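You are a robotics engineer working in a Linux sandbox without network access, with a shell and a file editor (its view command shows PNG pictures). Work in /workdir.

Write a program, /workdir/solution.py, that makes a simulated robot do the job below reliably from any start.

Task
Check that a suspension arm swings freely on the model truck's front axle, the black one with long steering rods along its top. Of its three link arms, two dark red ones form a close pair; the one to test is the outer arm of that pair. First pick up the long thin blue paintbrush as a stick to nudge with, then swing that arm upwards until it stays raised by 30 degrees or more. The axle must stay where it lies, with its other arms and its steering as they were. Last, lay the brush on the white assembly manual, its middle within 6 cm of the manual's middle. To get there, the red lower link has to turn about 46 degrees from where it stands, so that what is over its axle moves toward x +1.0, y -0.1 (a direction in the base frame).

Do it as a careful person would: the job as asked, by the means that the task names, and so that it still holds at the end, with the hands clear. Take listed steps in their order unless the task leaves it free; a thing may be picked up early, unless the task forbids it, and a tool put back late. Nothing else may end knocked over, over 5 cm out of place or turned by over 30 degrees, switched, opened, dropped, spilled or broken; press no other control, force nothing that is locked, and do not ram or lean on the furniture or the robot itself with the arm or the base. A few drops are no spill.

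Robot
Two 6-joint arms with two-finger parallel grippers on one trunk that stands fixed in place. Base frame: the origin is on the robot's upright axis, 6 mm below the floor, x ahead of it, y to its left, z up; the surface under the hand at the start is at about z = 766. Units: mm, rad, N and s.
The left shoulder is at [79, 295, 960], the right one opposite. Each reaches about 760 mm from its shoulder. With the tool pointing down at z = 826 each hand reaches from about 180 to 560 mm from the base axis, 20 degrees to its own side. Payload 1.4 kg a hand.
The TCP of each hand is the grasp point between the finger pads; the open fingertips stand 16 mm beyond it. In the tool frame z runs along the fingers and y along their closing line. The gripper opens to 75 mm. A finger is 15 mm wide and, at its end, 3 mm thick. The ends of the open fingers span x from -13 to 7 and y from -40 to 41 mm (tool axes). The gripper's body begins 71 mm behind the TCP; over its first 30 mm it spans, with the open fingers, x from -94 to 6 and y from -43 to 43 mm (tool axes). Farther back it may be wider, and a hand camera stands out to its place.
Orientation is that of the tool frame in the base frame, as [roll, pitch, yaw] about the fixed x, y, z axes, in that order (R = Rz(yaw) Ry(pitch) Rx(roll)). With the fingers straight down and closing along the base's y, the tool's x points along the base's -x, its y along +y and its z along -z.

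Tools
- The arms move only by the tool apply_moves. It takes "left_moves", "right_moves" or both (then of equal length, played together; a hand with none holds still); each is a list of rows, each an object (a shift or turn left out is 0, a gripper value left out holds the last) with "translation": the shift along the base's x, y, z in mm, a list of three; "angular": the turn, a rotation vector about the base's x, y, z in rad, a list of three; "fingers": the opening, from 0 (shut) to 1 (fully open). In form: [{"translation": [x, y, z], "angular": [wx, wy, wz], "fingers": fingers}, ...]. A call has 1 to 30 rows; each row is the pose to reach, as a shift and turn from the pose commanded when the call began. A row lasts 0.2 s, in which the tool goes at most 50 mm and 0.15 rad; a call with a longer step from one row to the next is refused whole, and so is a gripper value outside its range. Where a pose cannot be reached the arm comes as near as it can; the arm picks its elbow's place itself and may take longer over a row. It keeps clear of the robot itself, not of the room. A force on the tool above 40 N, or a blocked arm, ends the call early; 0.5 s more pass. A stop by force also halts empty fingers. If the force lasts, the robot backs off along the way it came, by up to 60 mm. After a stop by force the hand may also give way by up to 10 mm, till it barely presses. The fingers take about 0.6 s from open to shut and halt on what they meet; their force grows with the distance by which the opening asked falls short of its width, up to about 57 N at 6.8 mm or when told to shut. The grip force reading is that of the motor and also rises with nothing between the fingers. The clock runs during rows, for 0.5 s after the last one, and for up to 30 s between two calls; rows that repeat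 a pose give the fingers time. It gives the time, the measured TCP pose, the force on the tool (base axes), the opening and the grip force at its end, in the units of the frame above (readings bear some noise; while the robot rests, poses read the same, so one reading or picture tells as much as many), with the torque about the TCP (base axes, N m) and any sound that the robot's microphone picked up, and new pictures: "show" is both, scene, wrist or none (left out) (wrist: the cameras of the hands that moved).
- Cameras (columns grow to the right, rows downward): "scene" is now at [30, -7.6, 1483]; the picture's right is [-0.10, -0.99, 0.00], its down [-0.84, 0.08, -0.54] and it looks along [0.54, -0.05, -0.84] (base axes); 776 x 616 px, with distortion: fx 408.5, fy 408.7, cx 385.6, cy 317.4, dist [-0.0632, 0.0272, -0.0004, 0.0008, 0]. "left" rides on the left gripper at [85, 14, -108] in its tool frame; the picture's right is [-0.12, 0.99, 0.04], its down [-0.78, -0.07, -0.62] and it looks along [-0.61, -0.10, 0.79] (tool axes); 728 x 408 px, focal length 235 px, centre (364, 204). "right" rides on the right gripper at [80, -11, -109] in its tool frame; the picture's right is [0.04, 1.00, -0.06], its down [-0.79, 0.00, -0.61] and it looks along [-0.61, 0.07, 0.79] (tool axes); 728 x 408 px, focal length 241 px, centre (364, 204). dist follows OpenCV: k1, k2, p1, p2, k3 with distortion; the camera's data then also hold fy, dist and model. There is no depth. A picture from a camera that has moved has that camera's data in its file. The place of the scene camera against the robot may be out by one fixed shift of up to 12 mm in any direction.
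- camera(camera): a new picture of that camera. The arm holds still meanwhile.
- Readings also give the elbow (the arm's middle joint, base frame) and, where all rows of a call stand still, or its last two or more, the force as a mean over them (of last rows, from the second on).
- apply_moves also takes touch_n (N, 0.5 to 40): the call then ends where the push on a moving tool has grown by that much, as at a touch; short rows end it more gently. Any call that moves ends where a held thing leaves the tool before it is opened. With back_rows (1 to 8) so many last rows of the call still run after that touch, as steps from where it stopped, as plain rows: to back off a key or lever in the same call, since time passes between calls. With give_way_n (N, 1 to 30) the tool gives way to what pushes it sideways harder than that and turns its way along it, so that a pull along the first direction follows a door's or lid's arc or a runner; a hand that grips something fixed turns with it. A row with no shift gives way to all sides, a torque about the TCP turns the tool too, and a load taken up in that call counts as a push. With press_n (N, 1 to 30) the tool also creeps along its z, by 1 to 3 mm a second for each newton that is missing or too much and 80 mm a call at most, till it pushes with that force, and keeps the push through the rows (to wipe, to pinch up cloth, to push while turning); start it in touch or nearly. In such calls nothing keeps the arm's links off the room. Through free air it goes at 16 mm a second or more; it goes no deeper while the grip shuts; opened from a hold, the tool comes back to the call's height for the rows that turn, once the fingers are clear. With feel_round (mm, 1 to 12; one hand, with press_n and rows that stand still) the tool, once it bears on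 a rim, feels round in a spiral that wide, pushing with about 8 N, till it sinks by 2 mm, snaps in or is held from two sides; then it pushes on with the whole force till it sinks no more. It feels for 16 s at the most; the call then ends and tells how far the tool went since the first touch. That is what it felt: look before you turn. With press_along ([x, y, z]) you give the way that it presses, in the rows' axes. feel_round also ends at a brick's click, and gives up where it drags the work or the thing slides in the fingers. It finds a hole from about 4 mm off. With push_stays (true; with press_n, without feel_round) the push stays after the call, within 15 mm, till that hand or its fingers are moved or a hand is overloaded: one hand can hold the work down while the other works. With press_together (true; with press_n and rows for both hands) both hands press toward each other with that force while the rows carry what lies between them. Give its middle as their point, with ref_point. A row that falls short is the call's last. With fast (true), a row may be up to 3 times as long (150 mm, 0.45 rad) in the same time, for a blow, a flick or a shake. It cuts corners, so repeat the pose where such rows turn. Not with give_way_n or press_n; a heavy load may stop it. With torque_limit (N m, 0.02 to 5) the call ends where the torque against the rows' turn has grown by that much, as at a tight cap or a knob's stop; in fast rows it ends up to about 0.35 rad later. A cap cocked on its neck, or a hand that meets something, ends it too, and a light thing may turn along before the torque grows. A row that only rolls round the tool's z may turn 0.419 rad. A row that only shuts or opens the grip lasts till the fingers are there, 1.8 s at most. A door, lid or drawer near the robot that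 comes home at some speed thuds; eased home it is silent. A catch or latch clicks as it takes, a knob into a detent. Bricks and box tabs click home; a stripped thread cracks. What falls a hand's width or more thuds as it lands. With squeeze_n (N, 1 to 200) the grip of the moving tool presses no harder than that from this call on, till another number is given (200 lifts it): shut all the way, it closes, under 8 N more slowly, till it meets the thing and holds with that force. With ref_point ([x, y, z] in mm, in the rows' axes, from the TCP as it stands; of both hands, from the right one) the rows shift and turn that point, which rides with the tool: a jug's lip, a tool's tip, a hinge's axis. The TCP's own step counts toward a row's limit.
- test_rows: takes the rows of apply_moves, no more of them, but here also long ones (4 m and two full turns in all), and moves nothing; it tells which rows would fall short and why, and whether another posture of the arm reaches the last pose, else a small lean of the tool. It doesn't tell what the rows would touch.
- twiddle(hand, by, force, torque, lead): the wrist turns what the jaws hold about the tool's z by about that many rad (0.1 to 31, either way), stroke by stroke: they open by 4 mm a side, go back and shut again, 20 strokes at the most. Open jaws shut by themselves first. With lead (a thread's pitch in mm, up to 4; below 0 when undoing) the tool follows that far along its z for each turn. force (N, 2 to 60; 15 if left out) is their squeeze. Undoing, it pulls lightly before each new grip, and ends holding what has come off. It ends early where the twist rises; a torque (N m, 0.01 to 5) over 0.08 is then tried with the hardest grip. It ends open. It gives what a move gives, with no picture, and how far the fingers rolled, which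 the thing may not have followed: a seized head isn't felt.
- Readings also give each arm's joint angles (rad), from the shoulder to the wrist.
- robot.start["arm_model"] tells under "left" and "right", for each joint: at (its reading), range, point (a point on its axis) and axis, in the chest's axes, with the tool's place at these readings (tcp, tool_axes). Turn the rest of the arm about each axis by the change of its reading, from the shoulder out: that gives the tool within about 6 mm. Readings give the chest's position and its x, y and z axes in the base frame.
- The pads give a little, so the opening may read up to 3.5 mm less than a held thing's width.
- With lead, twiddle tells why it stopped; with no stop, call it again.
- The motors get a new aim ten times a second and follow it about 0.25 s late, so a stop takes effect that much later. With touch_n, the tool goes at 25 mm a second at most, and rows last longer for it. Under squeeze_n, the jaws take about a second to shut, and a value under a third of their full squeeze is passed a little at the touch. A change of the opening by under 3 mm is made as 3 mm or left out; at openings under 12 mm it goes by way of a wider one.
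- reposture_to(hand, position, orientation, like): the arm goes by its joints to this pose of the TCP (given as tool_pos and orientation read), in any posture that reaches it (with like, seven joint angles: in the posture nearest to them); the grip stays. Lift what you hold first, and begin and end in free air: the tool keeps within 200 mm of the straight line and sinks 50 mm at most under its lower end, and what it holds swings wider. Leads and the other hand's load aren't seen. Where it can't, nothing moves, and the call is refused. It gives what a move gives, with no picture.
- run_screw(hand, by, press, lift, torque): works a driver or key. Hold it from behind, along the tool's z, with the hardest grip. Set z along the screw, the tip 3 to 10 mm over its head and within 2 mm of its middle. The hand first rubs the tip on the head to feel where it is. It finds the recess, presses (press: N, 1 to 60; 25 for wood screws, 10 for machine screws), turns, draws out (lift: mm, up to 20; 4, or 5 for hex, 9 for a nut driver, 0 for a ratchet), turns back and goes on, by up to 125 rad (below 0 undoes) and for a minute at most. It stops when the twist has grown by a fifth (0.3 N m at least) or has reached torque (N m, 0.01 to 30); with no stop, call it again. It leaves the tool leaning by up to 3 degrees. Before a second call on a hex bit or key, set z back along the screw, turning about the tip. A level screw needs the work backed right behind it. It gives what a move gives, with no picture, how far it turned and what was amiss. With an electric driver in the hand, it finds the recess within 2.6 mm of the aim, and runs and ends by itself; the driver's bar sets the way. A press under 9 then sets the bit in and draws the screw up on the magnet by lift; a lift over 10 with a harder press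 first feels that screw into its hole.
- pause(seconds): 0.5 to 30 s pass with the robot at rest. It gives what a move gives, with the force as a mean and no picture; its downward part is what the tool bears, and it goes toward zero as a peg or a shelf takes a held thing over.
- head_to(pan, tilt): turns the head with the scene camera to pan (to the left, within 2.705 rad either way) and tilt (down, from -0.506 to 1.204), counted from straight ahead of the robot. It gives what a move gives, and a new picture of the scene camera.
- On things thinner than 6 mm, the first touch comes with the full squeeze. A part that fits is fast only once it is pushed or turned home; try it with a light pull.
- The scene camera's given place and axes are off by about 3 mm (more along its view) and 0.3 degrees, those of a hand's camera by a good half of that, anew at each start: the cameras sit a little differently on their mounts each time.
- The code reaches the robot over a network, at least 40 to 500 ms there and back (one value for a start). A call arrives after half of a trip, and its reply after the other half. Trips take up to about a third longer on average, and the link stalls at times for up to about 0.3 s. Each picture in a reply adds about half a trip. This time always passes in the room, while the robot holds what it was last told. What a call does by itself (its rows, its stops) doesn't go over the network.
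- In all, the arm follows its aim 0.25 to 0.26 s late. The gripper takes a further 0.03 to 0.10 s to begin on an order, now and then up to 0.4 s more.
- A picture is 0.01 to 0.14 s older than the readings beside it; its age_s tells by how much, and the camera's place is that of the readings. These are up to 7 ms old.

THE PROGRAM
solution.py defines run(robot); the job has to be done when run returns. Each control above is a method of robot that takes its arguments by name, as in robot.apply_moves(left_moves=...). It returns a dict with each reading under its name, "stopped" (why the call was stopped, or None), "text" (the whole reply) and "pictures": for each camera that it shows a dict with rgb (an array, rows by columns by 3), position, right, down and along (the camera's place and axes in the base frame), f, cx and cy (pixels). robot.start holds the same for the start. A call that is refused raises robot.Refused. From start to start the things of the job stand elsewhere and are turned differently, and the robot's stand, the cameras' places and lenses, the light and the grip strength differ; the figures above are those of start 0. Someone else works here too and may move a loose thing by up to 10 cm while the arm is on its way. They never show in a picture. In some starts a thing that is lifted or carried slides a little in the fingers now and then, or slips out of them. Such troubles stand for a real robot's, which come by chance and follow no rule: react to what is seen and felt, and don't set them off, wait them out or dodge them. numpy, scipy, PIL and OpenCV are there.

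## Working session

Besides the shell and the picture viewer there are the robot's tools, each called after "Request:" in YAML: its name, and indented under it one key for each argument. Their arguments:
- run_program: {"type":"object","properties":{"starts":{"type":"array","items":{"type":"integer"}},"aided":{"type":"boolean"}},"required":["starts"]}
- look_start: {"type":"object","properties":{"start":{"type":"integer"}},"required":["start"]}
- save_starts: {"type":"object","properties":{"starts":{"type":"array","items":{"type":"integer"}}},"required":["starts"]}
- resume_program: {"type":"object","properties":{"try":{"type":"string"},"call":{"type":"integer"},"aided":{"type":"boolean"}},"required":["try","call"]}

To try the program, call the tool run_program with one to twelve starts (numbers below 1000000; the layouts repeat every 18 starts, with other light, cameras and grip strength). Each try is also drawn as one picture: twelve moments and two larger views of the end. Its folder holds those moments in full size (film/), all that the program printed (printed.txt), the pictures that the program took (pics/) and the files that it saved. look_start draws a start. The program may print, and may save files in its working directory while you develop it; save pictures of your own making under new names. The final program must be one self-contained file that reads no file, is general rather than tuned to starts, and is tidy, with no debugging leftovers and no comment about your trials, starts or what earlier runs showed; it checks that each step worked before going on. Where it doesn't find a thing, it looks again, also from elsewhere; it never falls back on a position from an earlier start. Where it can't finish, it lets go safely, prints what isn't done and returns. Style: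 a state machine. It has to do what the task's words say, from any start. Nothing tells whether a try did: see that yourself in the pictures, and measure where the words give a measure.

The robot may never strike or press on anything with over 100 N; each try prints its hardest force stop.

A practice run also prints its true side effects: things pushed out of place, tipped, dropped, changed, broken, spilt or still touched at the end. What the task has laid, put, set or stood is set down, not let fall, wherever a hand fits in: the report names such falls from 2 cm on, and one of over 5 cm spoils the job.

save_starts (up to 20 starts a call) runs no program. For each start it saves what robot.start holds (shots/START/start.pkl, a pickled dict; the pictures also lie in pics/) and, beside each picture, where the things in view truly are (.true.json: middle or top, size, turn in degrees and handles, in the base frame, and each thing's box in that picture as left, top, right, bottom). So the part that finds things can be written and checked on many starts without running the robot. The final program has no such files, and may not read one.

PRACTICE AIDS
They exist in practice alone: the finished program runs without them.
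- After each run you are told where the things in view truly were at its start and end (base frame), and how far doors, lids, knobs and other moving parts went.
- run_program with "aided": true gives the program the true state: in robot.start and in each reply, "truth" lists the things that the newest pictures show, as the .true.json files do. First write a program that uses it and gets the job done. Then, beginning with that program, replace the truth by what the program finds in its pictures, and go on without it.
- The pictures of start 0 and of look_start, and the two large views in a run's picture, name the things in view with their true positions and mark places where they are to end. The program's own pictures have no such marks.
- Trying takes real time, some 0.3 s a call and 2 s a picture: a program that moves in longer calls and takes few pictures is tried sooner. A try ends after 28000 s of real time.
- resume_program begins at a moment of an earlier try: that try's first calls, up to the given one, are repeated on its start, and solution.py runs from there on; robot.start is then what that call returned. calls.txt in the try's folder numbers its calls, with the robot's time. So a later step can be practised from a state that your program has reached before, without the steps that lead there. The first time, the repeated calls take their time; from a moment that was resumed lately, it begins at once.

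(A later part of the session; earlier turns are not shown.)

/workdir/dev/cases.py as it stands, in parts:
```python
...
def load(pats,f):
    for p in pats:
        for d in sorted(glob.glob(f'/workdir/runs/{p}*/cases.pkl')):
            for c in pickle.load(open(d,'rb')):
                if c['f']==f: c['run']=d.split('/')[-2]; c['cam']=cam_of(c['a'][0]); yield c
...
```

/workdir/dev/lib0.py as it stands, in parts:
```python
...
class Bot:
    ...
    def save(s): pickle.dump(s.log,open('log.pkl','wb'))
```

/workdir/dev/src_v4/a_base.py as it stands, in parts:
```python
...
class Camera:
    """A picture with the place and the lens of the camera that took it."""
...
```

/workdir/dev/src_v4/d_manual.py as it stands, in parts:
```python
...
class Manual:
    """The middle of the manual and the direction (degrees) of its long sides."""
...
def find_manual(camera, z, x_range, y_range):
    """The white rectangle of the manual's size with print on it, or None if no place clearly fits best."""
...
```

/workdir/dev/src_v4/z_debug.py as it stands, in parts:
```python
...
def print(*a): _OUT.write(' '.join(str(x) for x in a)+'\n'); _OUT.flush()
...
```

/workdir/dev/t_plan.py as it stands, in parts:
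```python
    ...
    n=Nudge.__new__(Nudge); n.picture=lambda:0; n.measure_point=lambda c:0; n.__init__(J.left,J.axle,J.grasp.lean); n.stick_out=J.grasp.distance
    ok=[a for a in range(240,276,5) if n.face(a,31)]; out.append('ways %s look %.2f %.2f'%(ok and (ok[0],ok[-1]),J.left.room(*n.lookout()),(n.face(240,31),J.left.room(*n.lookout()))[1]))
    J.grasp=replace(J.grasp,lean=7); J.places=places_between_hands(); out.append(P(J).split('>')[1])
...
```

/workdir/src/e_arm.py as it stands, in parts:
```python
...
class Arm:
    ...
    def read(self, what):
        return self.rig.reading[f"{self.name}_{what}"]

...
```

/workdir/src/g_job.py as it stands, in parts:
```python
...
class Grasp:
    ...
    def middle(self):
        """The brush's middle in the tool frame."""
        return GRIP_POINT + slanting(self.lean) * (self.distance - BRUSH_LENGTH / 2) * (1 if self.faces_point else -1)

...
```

```bash
cd /workdir; cat src/g_job.py; wc -l src/*.py solution.py
```

```text
# --------------------------------------------------------------------------- taking and carrying the brush

LANE_X = 285.0                 # the middle of the bare strip of table between the robot and the mat
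LANE_Y = {"left": (20.0, 260.0), "right": (-260.0, -20.0)}
MAT_X = 420.0                  # beyond this, things stand on the table
LOOK_HEIGHT, HOVER_HEIGHT, CARRY_HEIGHT = 70.0, 28.0, 40.0
RAKE_BEHIND, RAKE_STROKE = 15.0, 65.0          # where fingertips that draw the brush out come down, and how far they go


@dataclass(frozen=True)
class Grasp:
    """How a hand holds the brush: how far from the point, whether the tool's x faces the point, and its tilt."""
    arm: Arm
    distance: float
    faces_point: bool
    lean: float = 0.0
    bank: float = 0.0
    opening: float = PICK_OPENING

    def centred_pose(self, brush, height):
        """The tool's pose over a lying brush, with its lowest fingertip `height` above the table."""
        axes = tool_axes(azimuth(-brush.along if self.faces_point else brush.along), self.lean, self.bank)
        z = self.arm.table_z + height - (FINGERTIP @ axes[2]).min()
        return at_height(brush.at(self.distance) - axes @ GRIP_POINT, z), axes

    def stand_gap(self, brush, sinking=14.0):
        """The gap to the stand with the fingertips on the table, which may lie lower than it is thought to."""
        position, axes = self.centred_pose(brush, 0)
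        return min(self.arm.stand_gap(position - depth * UP, axes, self.opening) for depth in (0, sinking))

    def pose(self, brush, height):
        """The centred pose, or one beside it where the stand is in the way."""
        return self.arm.off_stand(*self.centred_pose(brush, height), self.opening)

    def likeness(self, other):
        """How much two grasps have in common, from 0 to 1."""
        if (self.arm, self.faces_point) != (other.arm, other.faces_point):
            return 0.0
        return np.mean([True, self.distance == other.distance, self.lean == other.lean, self.bank == other.bank])

    @property
    def middle(self):
        """The brush's middle in the tool frame."""
        return GRIP_POINT + slanting(self.lean) * (self.distance - BRUSH_LENGTH / 2) * (1 if self.faces_point else -1)

    def in_lane(self, position, axes):
        """This pose, shifted so that the brush is over the bare strip, where it can be turned freely."""
        x, y, _ = position + axes @ self.middle
        return position + [LANE_X - x, np.clip(y, *LANE_Y[self.arm.name]) - y, 0.0], axes

    def reaches(self, brush, room=0.08, gap=6.0):
        """Whether the hand gets to the brush and from there to the bare strip, with so much to spare."""
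        lane = self.in_lane(*self.pose(brush, CARRY_HEIGHT))
        if self.stand_gap(brush) < gap or self.arm.stand_gap(*lane, self.opening) < 6:
            return False
        return all(self.arm.room(*pose) > room for pose in (self.pose(brush, -12), self.pose(brush, LOOK_HEIGHT), lane))

    def hangs_over_things(self, brush):
        x, _, z, radius = self.arm.hull(*self.pose(brush, 0), self.opening)[8:].T
        return np.any((x + radius / 2 > MAT_X) & (z - radius / 2 < self.arm.table_z + 58))

    def lift(self, brush):
        """Lift the brush off the table, first drawing it out if it lies under the stand's edge."""
        position, axes = self.arm.pose
        out = max(STAND_FRONT + 40 - min(brush.point[0], brush.at(BRUSH_LENGTH)[0]), 0.0)
        self.arm.move(*[(position + [out, 0.0, z], axes) for z in (10.0, CARRY_HEIGHT)], speed=50, touching=True)

    def carry(self, pose):
        """Carry the brush low over the table to a pose."""
        ends = self.in_lane(*self.arm.pose), self.in_lane(*pose)
        way = [axes for _, axes in self.arm.joint_way(*ends)]
        middles = np.linspace(*[position + axes @ self.middle for position, axes in ends], len(way))
        self.arm.move(*[(middle - axes @ self.middle, axes) for middle, axes in zip(middles, way)], pose, speed=140)

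    def first_place(self, places):
        """The first of these places where the brush can be laid, and the grasp rolled about the brush for it."""
        options = itertools.product(range(len(places)), (0, 12, -12, 22, -22, 32, -32))
        for rank, bank in sorted(options, key=lambda option: option[0] + 3 * abs(option[1])):
            grasp = replace(self, bank=bank)
            if grasp.reaches(places[rank]):
                return grasp, places[rank]
        return None


def stick_grasp(arm, brush, **spare):
    """The grasp that leaves as much of the point sticking out as the hand's camera sees, or None."""
    for lean in (20, 14):
        distance = max([52] + [d for d in range(52, 84)
                               if arm.mount.sees(GRIP_POINT + slanting(lean - PRESS_ANGLE) * (d + 14), 4)])
        grasp = Grasp(arm, distance, True, lean)
        if grasp.reaches(brush, **spare) and not grasp.hangs_over_things(brush):
            return grasp
    return None


def carrying_grasps(arms):
    """All grasps for carrying, each with how awkward it is."""
    distances, leans, banks = (118, 100, 140, 80, 160, 62, 182, 45), (0, 15, -15, 30, -30), (0, 10, -10)
    for (rank, arm), distance, faces_point, lean, bank in itertools.product(
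            enumerate(arms), distances, (True, False), leans, banks):
        awkward = 0.3 * rank + abs(distance - 118) / 40 + abs(lean) / 20 + abs(bank) / 14
        yield Grasp(arm, distance, faces_point, lean, bank), awkward


def raking_grasp(arms, brush):
    """How shut fingers best get behind a brush that lies close to the stand, or None."""
    behind = brush.moved_out(-RAKE_BEHIND)
    grasps = [Grasp(*choice, opening=0.0) for choice in itertools.product(
        arms, (118, 80, 150, 45, 180), (True, False), (0, 15, -15), (18, -18, 28, -28, 38, -38, 48, -48))]

    def cost(grasp):
        falls_short = max(-grasp.stand_gap(behind), 0.0)
        return falls_short + abs(grasp.distance - 118) / 40 + abs(grasp.lean) / 20 + abs(grasp.bank) / 4

    for grasp in sorted(grasps, key=cost):
        poses = grasp.pose(brush, LOOK_HEIGHT), grasp.pose(behind, -12), grasp.pose(brush.moved_out(RAKE_STROKE), 20)
        if grasp.stand_gap(brush) > -12 and all(grasp.arm.room(*pose) > 0.08 for pose in poses):
            return grasp
    return None


def places_for_stick(arm):
    """Places from which this hand can take the brush as a stick."""
    places = [Brush.centred((LANE_X, y), pointing) for y in (140, 70)
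              for pointing in sorted(range(40, 260, 10), key=lambda pointing: abs(pointing - 110))]
    return [place for place in places if stick_grasp(arm, place, room=0.2, gap=20)]


def places_between_hands():
    return [Brush.centred((LANE_X, 10), pointing) for pointing in (100, 260, 280, 80, 130, 230, 310, 50, 180, 0)]


def places_on_manual(arm, manual):
    """Places on the manual, from its very middle and along its length to a little nearer to the arm."""
    nearer = unit(at_height(arm.base - manual.middle, 0))
    options = sorted(itertools.product((0, 15, 30), range(-90, 90, 15)), key=lambda o: o[0] + abs(o[1]) / 4)
    return [Brush.centred(manual.middle + nearer * shift, manual.direction + skew + flip)
            for shift, skew in options for flip in (0, 180)]


# --------------------------------------------------------------------------- the job

BRUSH_ZONE = (120, 720), (-520, 620)
AXLE_ZONE = (200, 1000), (-400, 700)
MANUAL_ZONE = (330, 680), (-400, 0)
PARKED = {"left": (np.array([270.0, 470.0, 980.0]), tool_axes(205)),
          "right": (np.array([270.0, -470.0, 980.0]), tool_axes(155))}
HEAD_POSES = (0.0, 1.0), (0.3, 0.9), (-0.3, 0.9), (0.0, 0.7)
SEARCH_POSES = (("left", (290, 120, 910), tool_axes(80)), ("right", (290, -120, 910), tool_axes(280)),
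                ("left", (380, 330, 930), tool_axes(180)), ("right", (400, -250, 1000), tool_axes(180)),
                ("right", (380, -200, 1000), tool_axes(180, -22)))
LAID_WELL = 42.0                               # mm; the job allows 60
MOST_FAILURES, MOST_PICKS = 14, 20


class Job:
    """The state machine. Each state is a method that returns the next one, or raises StepFailed."""

    def __init__(self, robot):
        self.rig = Rig(robot)
        self.left, self.right = self.rig.left, self.rig.right
        self.scene = self.axle = self.manual = self.brush = None
        self.raised = 0.0          # the link's angle as last measured
        self.grasp = None          # the grasp in use
        self.tried = []            # the grasps tried since the brush was last lifted
        self.places = None         # where the brush is to be laid; None while it serves as a stick
        self.laid = False
        self.failures = self.picks = self.attempts = 0

    def run(self):
        state = self.look_round
        while state is not None:
            try:
                state = state()
            except (StepFailed, ValueError) as failure:        # ValueError: a fit to a picture has broken down
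                print(f"{state.__name__}: {failure}")
                self.failures += 1
                state = self.recover if self.failures < MOST_FAILURES else self.give_up

    # ---- looking

    def park(self, but=None):
        for arm in (self.left, self.right):
            if arm is not but and np.linalg.norm(arm.position - PARKED[arm.name][0]) > 25:
                arm.travel(PARKED[arm.name])

    def views(self, zone):
        """The latest picture of the scene, then others with the head turned, then the hands' from over the zone."""
        yield self.scene
        for head in HEAD_POSES[1:]:
            yield self.rig.look(*head)
        near = [pose for pose in SEARCH_POSES if zone[1][0] < pose[1][1] < zone[1][1]]
        for name, position, axes in sorted(near, key=lambda pose: flat_distance(pose[1], np.mean(zone, axis=1))):
            arm = getattr(self, name)
            arm.grip(FULL_OPENING)
            arm.travel((np.array(position, float), axes))
            camera = arm.look()
            self.park()
            yield camera

    def search(self, what, find, height, zone):
        for camera in self.views(zone):
            found = find(camera, (self.left.table_z + self.right.table_z) / 2 + height, *zone)
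            if found is not None:
                return found
        raise StepFailed(f"the {what} is nowhere to be seen")

    def look_closely(self, ground):
        """The brush as the working hand sees it, if it lies at this height."""
        seen = find_brush(self.grasp.arm.look(), ground + BRUSH_RADIUS, *BRUSH_ZONE, self.brush)
        if seen is None:
            raise StepFailed("the hand's camera does not find the brush")
        return seen

    def crowding(self, distance):
        """How much of the fingers' room beside the brush, so far from its point, other things take up."""
        beside = np.r_[-30:-10:3, 12:31:3]
        points = grid(self.brush.at(distance), self.brush.along, np.arange(-18, 19, 3),
                      np.cross(UP, self.brush.along), beside)
        return float(cluttered(self.scene, self.axle, points).mean())

    # ---- states

    def look_round(self):
        self.park()
        self.scene = self.rig.look(*HEAD_POSES[0])
        self.brush = self.search("brush", find_brush, BRUSH_RADIUS, BRUSH_ZONE)
        self.laid = False
        if self.raised < RAISED_ENOUGH:
            self.axle = self.search("axle", functools.partial(find_axle, raised=self.raised), 0.0, AXLE_ZONE)
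            return self.choose_grasp
        self.manual = self.search("manual", find_manual, BRUSH_RADIUS, MANUAL_ZONE)
        self.laid = flat_distance(self.brush.middle, self.manual.middle) < LAID_WELL
        return self.check_link if self.laid else self.choose_grasp

    def choose_grasp(self):
        """Take the brush as a stick, or else by the soundest grasp that brings it to where it is needed next."""
        self.picks += 1
        if self.picks > MOST_PICKS:
            return self.give_up
        between = [place for place in places_between_hands() if flat_distance(place.middle, self.brush.middle) > 35]
        if self.raised < RAISED_ENOUGH:
            self.grasp, self.places = stick_grasp(self.left, self.brush), None
            if self.grasp and self.tried.count(self.grasp) < 2 and self.crowding(self.grasp.distance) < 0.02:
                return self.pick_up
            ready = places_for_stick(self.left)
            places = {self.left: ready, self.right: ready + between}
        else:
            places = {self.right: places_on_manual(self.right, self.manual) + between, self.left: between}
        crowding = functools.cache(self.crowding)

        def cost(option):
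            grasp, awkward = option
            cramped = np.clip(1 - grasp.stand_gap(self.brush, 30) / 14, 0, 1)
            return awkward + cramped + 12 * crowding(grasp.distance) + sum(map(grasp.likeness, self.tried))

        for grasp, _ in sorted(carrying_grasps(places), key=cost):
            if (grasp.reaches(self.brush, gap=0.0) and not grasp.hangs_over_things(self.brush)
                    and grasp.first_place(places[grasp.arm])):
                self.grasp, self.places = grasp, places[grasp.arm]
                return self.pick_up
        self.grasp = raking_grasp(places, self.brush) if self.brush.middle[0] < LANE_X - RAKE_STROKE else None
        if self.grasp is None:
            raise StepFailed("neither hand reaches the brush")
        return self.rake_out

    def rake_out(self):
        """Draw the brush away from the stand with the shut fingertips, so that there is room to grasp it."""
        grasp, arm = self.grasp, self.grasp.arm
        self.park(but=arm)
        arm.grip(0)
        arm.travel(grasp.pose(self.brush, LOOK_HEIGHT))
        arm.table_z = arm.touch_down(*grasp.pose(self.look_closely(arm.table_z).moved_out(35), 0))
        self.brush = self.look_closely(arm.table_z)
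        stroke = (35, 20), (-RAKE_BEHIND, 18), (-RAKE_BEHIND, -3), (RAKE_STROKE, 0), (RAKE_STROKE - 10, 20)
        arm.move(*[grasp.pose(self.brush.moved_out(out), height) for out, height in stroke], speed=30, touching=True)
        return self.look_round

    def pick_up(self):
        arm = self.grasp.arm
        self.tried.append(self.grasp)
        self.park(but=arm)
        if not self.straddle():
            return self.choose_grasp
        arm.grip(0)
        if arm.holding:
            self.grasp.lift(self.brush)
        if not arm.holding:
            arm.grip(NARROW_OPENING)
            raise StepFailed("the fingers have not caught the brush")
        self.tried.clear()
        return self.raise_link if self.places is None else self.put_down

    def straddle(self):
        """Bring the open fingers down on both sides of the brush, looking again at each height.

        False if the brush turns out to lie where this grasp does not reach.
        """
        grasp, arm = self.grasp, self.grasp.arm
        heights = [LOOK_HEIGHT, HOVER_HEIGHT + (20 if self.crowding(grasp.distance) > 0.1 else 0), 0.0]
        level, ground = 0, arm.table_z
        arm.grip(grasp.opening)
        arm.travel(grasp.pose(self.brush, LOOK_HEIGHT))
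        for _ in range(12):
            seen = self.look_closely(ground)
            same_way_round, self.brush = seen.along @ self.brush.along > 0, seen
            if not (same_way_round and grasp.reaches(seen, room=0.0, gap=-3.0)):
                return False
            position, axes = grasp.pose(seen, heights[level])
            miss = np.abs(np.array([seen.along, np.cross(UP, seen.along)]) @ (position - arm.position))
            skew = np.degrees(np.linalg.norm(turn_vector(axes @ arm.axes.T)))
            near = miss[0] < (6 if self.places is None else 12) and miss[1] < grasp.opening / 5 and skew < 8
            if level == 2 and near:
                arm.table_z = ground
                arm.bear_lightly()
                return True
            if level == 1 and near:
                level, ground = 2, arm.touch_down(*grasp.pose(seen, 0))
            else:
                if level == 2:
                    arm.rise(heights[1], speed=80, touching=True)
                level = 0 if miss.max() > 30 else 1
                arm.move(grasp.pose(seen, heights[level]), speed=100)
        raise StepFailed("the fingers do not come to stand beside the brush")

    def raise_link(self):
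        nudge = Nudge(self.left, replace(self.axle, raised=self.raised), self.grasp.lean)
        ways = [way for way in ways_in(self.scene, self.axle, nudge.stick_out) if nudge.face(*way)]
        if not ways:
            raise StepFailed("the left hand does not reach the link")
        nudge.face(*ways[self.attempts // 2 % len(ways)])
        self.grasp.carry(nudge.lookout())
        self.raised = nudge.survey()
        if self.raised < RAISED_ENOUGH:
            self.attempts += 1
            try:
                nudge.attempt()
            except StepFailed as failure:
                print(f"raise_link: {failure}")
            self.grasp, self.raised = replace(self.grasp, distance=nudge.stick_out, lean=nudge.slant), nudge.raised
            self.raised = nudge.survey()
        if self.raised < RAISED_ENOUGH:
            raise StepFailed("the link is not raised enough")
        self.places = places_between_hands()
        return self.put_down

    def put_down(self):
        found = self.grasp.first_place(self.places)
        if found is None:
            raise StepFailed("there is no place within reach to lay the brush")
        grasp, place = found
        grasp.carry(grasp.pose(place, CARRY_HEIGHT))
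        if not grasp.arm.holding:
            raise StepFailed("the brush has slipped out of the fingers")
        grasp.arm.touch_down(*grasp.pose(place, 4))
        self.let_go(grasp.arm)
        return self.look_round

    @staticmethod
    def let_go(arm):
        """Ease off the table, open the fingers and rise."""
        arm.rise(1.0, touching=True)
        arm.grip(24)
        arm.rise(60, speed=80)

    def check_link(self):
        view = AxleView(self.left, replace(self.axle, raised=self.raised))
        self.left.grip(FULL_OPENING)
        self.left.travel(view.lookout())
        self.raised = view.survey()
        self.park()
        if self.raised < RAISED_ENOUGH - 2:
            return self.look_round
        print(f"Done: the arm stays raised by {self.raised:.0f} degrees, and the brush lies "
              f"{flat_distance(self.brush.middle, self.manual.middle):.0f} mm from the manual's middle.")
        return None

    def recover(self):
        """Lay down what is held, bring the hands up, and start afresh from what is seen."""
        for arm in (self.left, self.right):
            if arm.position[2] < arm.table_z + 50:
                arm.rise(arm.table_z + 55 - arm.position[2], speed=60, touching=True)
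        if self.grasp is not None and self.grasp.arm.holding:
            self.places = places_between_hands()
            return self.put_down
        return self.look_round

    def give_up(self):
        """Set down what is held on the bare strip and bring the hands clear, even if a move is stopped."""
        steps = [self.park]
        if self.grasp is not None and self.grasp.arm.holding:
            arm = self.grasp.arm
            position, axes = self.grasp.in_lane(arm.position, tool_axes(azimuth(arm.axes[:, 0]), self.grasp.lean))
            steps = [lambda: arm.move((position, axes), speed=80),
                     lambda: arm.touch_down(at_height(position, arm.table_z + 25), axes),
                     lambda: self.let_go(arm), self.park]
        for step in steps:
            try:
                step()
            except StepFailed as failure:
                print(f"give_up: {failure}")
        if self.raised < RAISED_ENOUGH:
            print("Not done: the outer red arm is not raised by 30 degrees.")
        if not self.laid:
            print("Not done: the brush does not lie on the manual.")
        return None


def run(robot):
    Job(robot).run()
   157 src/a_base.py
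   139 src/b_brush.py
   203 src/c_axle.py
    47 src/d_manual.py
   229 src/e_arm.py
   255 src/f_nudge.py
   411 src/g_job.py
    53 src/z_debug.py
  1442 solution.py
  2936 total
```

```bash
cd /workdir; python - <<'E'
from PIL import Image
d='runs/050_start1050/pics/'
n=['093_scene','094_scene','095_scene','096_scene','099_right','122_scene','127_right','136_right']
W=Image.new('RGB',(776*2,616*2+408*2))
pos=[(0,0),(776,0),(0,616),(776,616),(0,1232),None,(776,1232),(0,1640)]
for a,p in zip(n,pos):
    if p: W.paste(Image.open(d+a+'.png'),p)
W.save('dev/v1050.png')
E
cat dev/t_manual2.py dev/mk_manual_cases.py
```

```text
import pickle,sys,glob,time,numpy as np
from multiprocessing import Pool
for f in ('a_base','b_brush','c_axle'): exec(open(f'/workdir/src/{f}.py').read())
import re
cv2.setNumThreads(1)
src=open('/workdir/src/d_manual.py').read()
exec(src[:src.index("    if scores[best] <")]+"    return Manual(middles[best], directions[best]),scores[best],scores[best]-rival\n")
C=pickle.load(open('/workdir/dev/manual_cases.pkl','rb'))
def one(a):
    i,level=a; name,n,p,T=C[i]; cam=Camera(p)
    g=cam.sample(level_grid((T['centre'][0]-60,T['centre'][0]+60),(T['centre'][1]-60,T['centre'][1]+60),765,5)).mean(axis=2); lv=np.median(g)
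    if level: cam.rgb=np.clip(cam.rgb*level/lv,0,255).astype(np.float32)
    m,s,g=find_manual(cam,768,(330,680),(-400,0))
    return name,n,flat_distance(m.middle,T['centre']),(m.direction-T['yaw'])%180-90,s,g
if __name__=='__main__':
    pat=sys.argv[1]; idx=[i for i,c in enumerate(C) if re.search(pat,c[0])]
    if len(sys.argv)>3: idx=idx[::int(sys.argv[3])]
    for level in map(int,sys.argv[2].split(',')):
        with Pool(2) as P: R=P.map(one,[(i,level) for i in idx])
        good=[r for r in R if r[2]<25]; bad=[r for r in R if r[2]>=25]
        print('level',level,'n',len(R),'good scores',np.percentile([r[4] for r in good],[0,5,25,50,100]).round(2),'margins',np.percentile([r[5] for r in good],[0,5,25,50,100]).round(2),'err',np.percentile([r[2] for r in good],[50,95,100]).round(0))
        for r in (R if pat.startswith('043') else bad): print('   %s %s err %.0f/%.0f s %.2f margin %.2f'%r)
import pickle,glob,json,numpy as np,sys
sys.path.insert(0,'/workdir/dev')
from data import shot
C=[]
for d in sorted(glob.glob('/workdir/shots/*')):
    s=int(d.split('/')[-1]); st,T=shot(s)
    if 'assembly manual' in T: C.append((f'shot{s}','scene',st['pictures']['scene'],T['assembly manual']))
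for d in sorted(sum([glob.glob(f'/workdir/runs/{a}*') for a in ('019','020','021','022','032','033','039','043')],[])):
    try: L=pickle.load(open(d+'/log.pkl','rb'))
    except Exception: continue
    T=None; got=[]
    for i,(c,a,r) in enumerate(L):
        for t in r.get('truth') or []:
            if t['name']=='assembly manual': T=t
        if T and (c=='head_to' or ('043' in d and c=='camera')):
            n=list(r['pictures'])[0]; got.append((f'{d[14:]}#{i}',n,r['pictures'][n],T))
    C+=got if '043' in d else got[-2:]
pickle.dump(C,open('/workdir/dev/manual_cases.pkl','wb')); print(len(C))
c=np.array([t['centre'] for *_,t in C]); print(c.min(0),c.max(0),{tuple(t['size']) for *_,t in C})
```

View /workdir/dev/v1050.png

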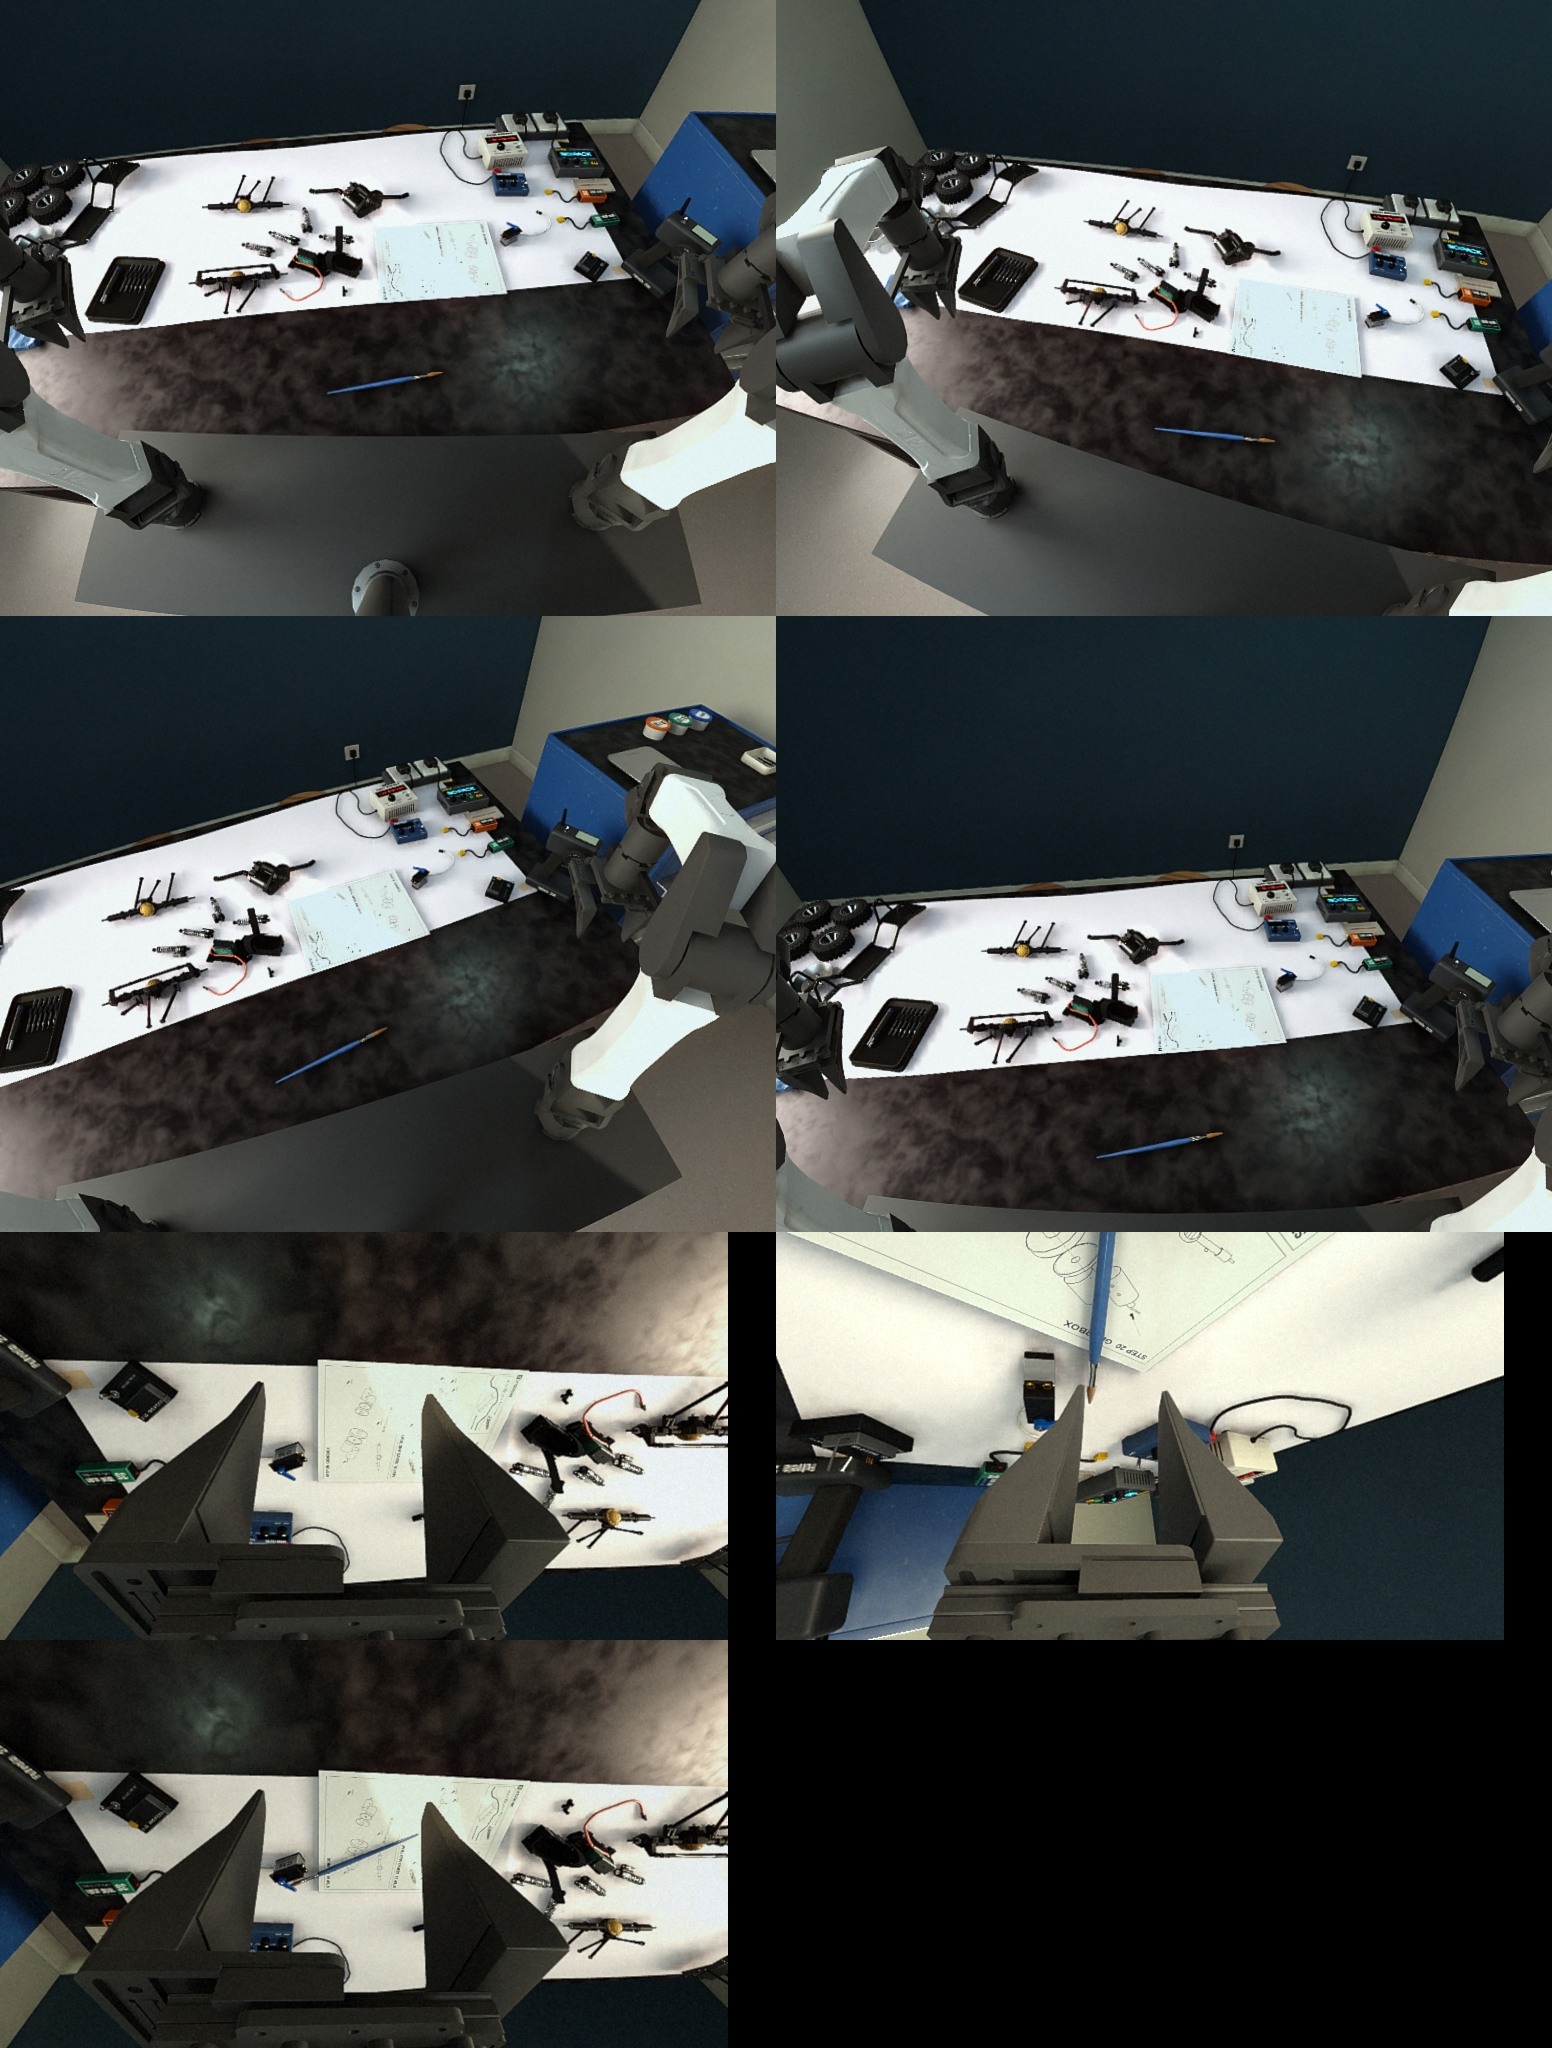

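```bash
cd /workdir; cat src/a_base.py | sed -n 1,157p; cat runs/050_start1050/pics/093_scene.json; cat runs/050_start1050/pics/099_right.json; cat dev/data.py
```

```text
"""Raise the outer red link of the front axle with the paintbrush, then lay the brush on the manual.

The left hand takes the brush near its point, slides the point under the link and lifts it, guided by the
hand's camera. It lays the brush down between the arms, and the right hand takes it on to the manual.
A brush that lies badly for the hand that needs it is first laid down better, and one that lies too close to the
robot's stand is raked out with the fingertips. `Job` is the state machine. Lengths are in mm.
"""

import copy
import functools
import itertools
from dataclasses import dataclass, replace

import cv2
import numpy as np
from scipy import ndimage
from scipy.optimize import least_squares
from scipy.spatial.transform import Rotation

UP = np.array([0.0, 0.0, 1.0])
STAND_FRONT, STAND_BOTTOM, STAND_TOP = 150.0, 801.0, 852.0         # the robot's slab that its arms stand on


class StepFailed(Exception):
    """A step did not do what it should have."""


# --------------------------------------------------------------------------- geometry

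def turn(vector):
    return Rotation.from_rotvec(vector).as_matrix()


def turn_vector(matrix):
    return Rotation.from_matrix(matrix).as_rotvec()


def unit(vector):
    return np.asarray(vector, float) / np.linalg.norm(vector)


def heading(degrees):
    return np.array([np.cos(np.radians(degrees)), np.sin(np.radians(degrees)), 0.0])


def slanting(degrees):
    """The tool's x, turned toward its z."""
    return heading(degrees)[[0, 2, 1]]


def azimuth(vector):
    return float(np.degrees(np.arctan2(vector[1], vector[0])))


def at_height(point, z):
    return np.array([point[0], point[1], z], float)


def flat_distance(a, b):
    return float(np.hypot(a[0] - b[0], a[1] - b[1]))


def tool_axes(direction, lean=0.0, bank=0.0):
    """Fingers down and the tool's x toward `direction`; they lean toward x and bank toward y (degrees)."""
    x = heading(direction)
    y = np.cross(-UP, x)
    return turn(-x * np.radians(bank)) @ turn(y * np.radians(lean)) @ np.column_stack([x, y, -UP])


class Camera:
    """A picture with the place and the lens of the camera that took it."""

    def __init__(self, picture):
        self.rgb = np.asarray(picture["rgb"], np.float32)
        self.position = np.array(picture["position"], float)
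        self.axes = np.column_stack([picture["right"], picture["down"], picture["along"]]).astype(float)
        self.focal = np.array([picture["f"], picture.get("fy", picture["f"])], float)
        self.centre = np.array([picture["cx"], picture["cy"]], float) - 0.5
        self.dist = np.array(picture.get("dist", np.zeros(5)), float)

    def in_frame(self, origin, axes):
        """The same picture, with the camera's place told in another frame."""
        other = copy.copy(self)
        other.position = axes.T @ (self.position - origin)
        other.axes = axes.T @ self.axes
        return other

    def project(self, points):
        local = (np.asarray(points, float) - self.position) @ self.axes
        depth = np.maximum(local[..., 2], 1e-3)
        x, y = np.clip(local[..., 0] / depth, -9, 9), np.clip(local[..., 1] / depth, -9, 9)
        k1, k2, p1, p2, k3 = self.dist
        r2 = np.minimum(x * x + y * y, 3.0)
        radial = 1 + r2 * (k1 + r2 * (k2 + r2 * k3))
        bent = np.stack([x * radial + 2 * p1 * x * y + p2 * (r2 + 2 * x * x),
                         y * radial + 2 * p2 * x * y + p1 * (r2 + 2 * y * y)], axis=-1)
        return bent * self.focal + self.centre

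    def ray(self, pixel):
        bent = (np.asarray(pixel, float) - self.centre) / self.focal
        x, y = cv2.undistortPoints(bent.reshape(1, 1, 2), np.eye(3), self.dist).ravel()
        return self.axes @ unit([x, y, 1.0])

    def sees(self, points, margin=0.0):
        pixels = self.project(points)
        size = np.array(self.rgb.shape[1::-1]) - 1
        return np.all((pixels >= margin) & (pixels <= size - margin), axis=-1)

    def sample(self, points, image=None):
        """The picture's values at a two-dimensional grid of points in space."""
        pixels = self.project(points).astype(np.float32)
        return cv2.remap(self.rgb if image is None else image, pixels[..., 0], pixels[..., 1],
                         cv2.INTER_LINEAR, borderMode=cv2.BORDER_REPLICATE)


def grid(origin, first, first_steps, second, second_steps):
    """Points of a plane: rows run along `first`, columns along `second`."""
    return (np.asarray(origin, float) + np.multiply.outer(first_steps, first)[:, None]
            + np.multiply.outer(second_steps, second)[None])


def level_grid(x_range, y_range, z, step):
    return grid((0, 0, z), heading(0), np.arange(*x_range, step), heading(90), np.arange(*y_range, step))


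def ridges(image, rows, columns):
    """What stands out above its surroundings and is too narrow to hold a patch of this size."""
    return cv2.morphologyEx(image, cv2.MORPH_TOPHAT, np.ones((rows, columns), np.uint8))


def blobs(mask, least):
    """The rows and columns of each connected patch of at least `least` pixels."""
    count, labels, stats, _ = cv2.connectedComponentsWithStats(mask.astype(np.uint8))
    for label in range(1, count):
        left, top, width, height, area = stats[label]
        if area >= least:
            rows, columns = np.nonzero(labels[top:top + height, left:left + width] == label)
            yield rows + top, columns + left


def main_axis(points, weights=None):
    """The middle, the direction, the length and the breadth of a cloud of points."""
    middle = np.average(points, axis=0, weights=weights)
    spread, axes = np.linalg.eigh(np.cov(points.T, aweights=weights))
    along = (points - middle) @ axes[:, -1]
    middle = middle + axes[:, -1] * (along.max() + along.min()) / 2
    return middle, axes[:, -1], float(np.ptp(along)), float(np.sqrt(12 * max(spread[-2], 0.0)))


def longest_run(flags, gap):
    """First and last index of the longest stretch of true flags, bridging `gap` false ones."""
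    index = np.flatnonzero(flags)
    if not len(index):
        return None
    run = max(np.split(index, np.flatnonzero(np.diff(index) > gap + 1) + 1), key=len)
    return run[0], run[-1]

{"position": [30.1, -0.0, 1482.6], "right": [-0.001, -1.0, 0.0], "down": [-0.8422, 0.0008, -0.5391], "along": [0.5391, -0.0005, -0.8422], "f": 390.9, "cx": 392.0, "cy": 293.4, "fy": 391.8, "dist": [-0.0872, 0.0047, 0.0006, 0.0009, 0], "model": "radial", "age_s": 0.034}{"position": [323.3, -255.5, 1109.0], "right": [-0.1122, 0.9914, 0.0676], "down": [0.773, 0.0444, 0.6328], "along": [0.6244, 0.1233, -0.7713], "f": 298.5, "cx": 364.0, "cy": 204.0, "age_s": 0.029}import json,pickle,numpy as np
def shot(s):
    d=pickle.load(open(f'/workdir/shots/{s}/start.pkl','rb')); T={}
    for c in ['left','right','scene']:
        for t in json.load(open(f'/workdir/shots/{s}/pics/000_{c}.true.json'))['things']: T[t['name']]=t
    return d,T
```

```bash
cd /workdir; cat > dev/t_m1050.py <<'E'
import json,sys,glob,numpy as np
from PIL import Image
for f in ('a_base','b_brush','c_axle'): exec(open(f'/workdir/src/{f}.py').read())
src=open('/workdir/src/d_manual.py').read()
exec(src[:src.index("    if scores[best] <")]+"    return Manual(middles[best], directions[best]),scores[best],scores[best]-rival\n")
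for p in sorted(glob.glob('runs/050_start1050/pics/*_scene.png'))+['runs/050_start1050/pics/099_right.png','runs/050_start1050/pics/136_right.png']:
    pic=json.load(open(p[:-3]+'json')); pic['rgb']=np.array(Image.open(p).convert('RGB'))
    m,s,g=find_manual(Camera(pic),768,(330,680),(-400,0))
    print(p[-13:],m.middle.round(),m.direction,'%.2f %.2f'%(s,g))
E
python dev/t_m1050.py; python - <<'E'
import pickle,numpy as np,collections
C=pickle.load(open('/workdir/dev/manual_cases.pkl','rb'))
L=collections.defaultdict(list)
for name,n,p,T in C:
    if name.startswith('shot'): L[int(name[4:])%18].append(T['centre'][:2]+[T['yaw']]+T['size'][:2])
for k in sorted(L): print(k,np.round(L[k]).astype(int).tolist())
E
```

```text
000_scene.png [ 577. -115.  768.] 94 0.78 0.09
004_scene.png [ 577. -115.  768.] 94 0.70 0.04
028_scene.png [ 577. -115.  768.] 94 0.72 0.05
093_scene.png [ 577. -115.  768.] 94 0.74 0.06
094_scene.png [ 577. -115.  768.] 94 0.67 0.01
095_scene.png [ 580. -108.  768.] 94 0.79 0.08
096_scene.png [ 579. -105.  768.] 94 0.78 0.07
122_scene.png [ 577. -115.  768.] 94 0.76 0.04
123_scene.png [ 613. -127.  768.] 4 0.70 0.03
124_scene.png [579. -99. 768.] 94 0.82 0.09
130_scene.png [ 577. -115.  768.] 94 0.76 0.05
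131_scene.png [ 577. -115.  768.] 94 0.70 0.02
132_scene.png [ 580. -108.  768.] 94 0.80 0.06
133_scene.png [ 579. -105.  768.] 94 0.79 0.06
099_right.png [ 624. -210.  768.] 10 0.58 0.16
136_right.png [ 624. -213.  768.] 10 0.50 0.16
0 [[487, -194, -97, 216, 279], [487, -194, -97, 216, 279], [487, -194, -97, 216, 279], [487, -194, -97, 216, 279], [487, -194, -97, 216, 279], [487, -194, -97, 216, 279], [487, -194, -97, 216, 279]]
1 [[418, -288, 175, 216, 279], [418, -288, 175, 216, 279], [418, -287, 175, 216, 279], [418, -288, 175, 216, 279], [418, -288, 175, 216, 279], [418, -288, 175, 216, 279], [418, -288, 175, 216, 279]]
2 [[464, -162, 1, 216, 279], [464, -162, 1, 216, 279], [464, -162, 1, 216, 279], [464, -162, 1, 216, 279], [464, -162, 1, 216, 279], [464, -162, 1, 216, 279], [464, -162, 1, 216, 279], [464, -162, 1, 216, 279]]
3 [[537, -153, -172, 216, 279], [537, -153, -172, 216, 279], [537, -153, -172, 216, 279], [537, -153, -172, 216, 279], [537, -153, -172, 216, 279], [537, -153, -172, 216, 279], [537, -153, -172, 216, 279], [537, -153, -172, 216, 279]]
4 [[472, -293, 95, 216, 279], [472, -293, 95, 216, 279], [472, -293, 95, 216, 279], [472, -293, 95, 216, 279], [472, -293, 95, 216, 279], [472, -293, 95, 216, 279], [472, -293, 95, 216, 279]]
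5 [[534, -255, 85, 216, 279], [534, -255, 85, 216, 279], [534, -255, 85, 216, 279], [534, -255, 85, 216, 279], [534, -255, 85, 216, 279], [534, -255, 85, 216, 279], [534, -255, 85, 216, 279]]
6 [[582, -114, -175, 216, 279], [582, -114, -175, 216, 279], [582, -114, -175, 216, 279], [582, -114, -175, 216, 279], [582, -114, -175, 216, 279], [582, -114, -175, 216, 279], [582, -114, -175, 216, 279]]
7 [[537, -230, 86, 216, 279], [537, -230, 86, 216, 279], [537, -230, 86, 216, 279], [537, -230, 86, 216, 279], [537, -230, 86, 216, 279], [537, -230, 86, 216, 279], [537, -230, 86, 216, 279]]
8 [[488, -201, -107, 216, 279], [488, -201, -107, 216, 279], [488, -201, -107, 216, 279], [488, -201, -107, 216, 279], [488, -201, -107, 216, 279], [488, -201, -107, 216, 279]]
9 [[547, -231, -4, 216, 279], [547, -231, -4, 216, 279], [547, -231, -4, 216, 279], [547, -231, -4, 216, 279], [547, -231, -4, 216, 279], [547, -231, -4, 216, 279]]
10 [[558, -195, 98, 216, 279], [558, -195, 98, 216, 279], [558, -195, 98, 216, 279], [558, -195, 98, 216, 279], [558, -195, 98, 216, 279], [558, -195, 98, 216, 279]]
11 [[581, -216, 95, 216, 279], [581, -216, 95, 216, 279], [581, -216, 95, 216, 279], [581, -216, 95, 216, 279], [581, -216, 95, 216, 279], [581, -216, 95, 216, 279]]
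12 [[460, -185, -81, 216, 279], [460, -185, -81, 216, 279], [460, -185, -81, 216, 279], [460, -185, -81, 216, 279], [460, -185, -81, 216, 279], [460, -185, -81, 216, 279]]
13 [[456, -276, 77, 216, 279], [456, -276, 77, 216, 279], [456, -276, 77, 216, 279], [456, -276, 77, 216, 279], [456, -276, 77, 216, 279], [456, -276, 77, 216, 279]]
14 [[473, -259, -89, 216, 279], [473, -259, -89, 216, 279], [473, -259, -89, 216, 279], [473, -259, -89, 216, 279], [473, -259, -89, 216, 279], [473, -259, -89, 216, 279]]
15 [[481, -218, -82, 216, 279], [481, -218, -82, 216, 279], [481, -218, -82, 216, 279], [481, -218, -82, 216, 279], [481, -218, -82, 216, 279], [481, -218, -82, 216, 279]]
16 [[467, -267, 88, 216, 279], [467, -267, 88, 216, 279], [467, -267, 88, 216, 279], [467, -267, 88, 216, 279], [467, -267, 88, 216, 279], [467, -267, 88, 216, 279]]
17 [[519, -239, 2, 216, 279], [519, -239, 2, 216, 279], [519, -239, 2, 216, 279], [519, -239, 2, 216, 279], [519, -239, 2, 216, 279], [519, -239, 2, 216, 279]]
```

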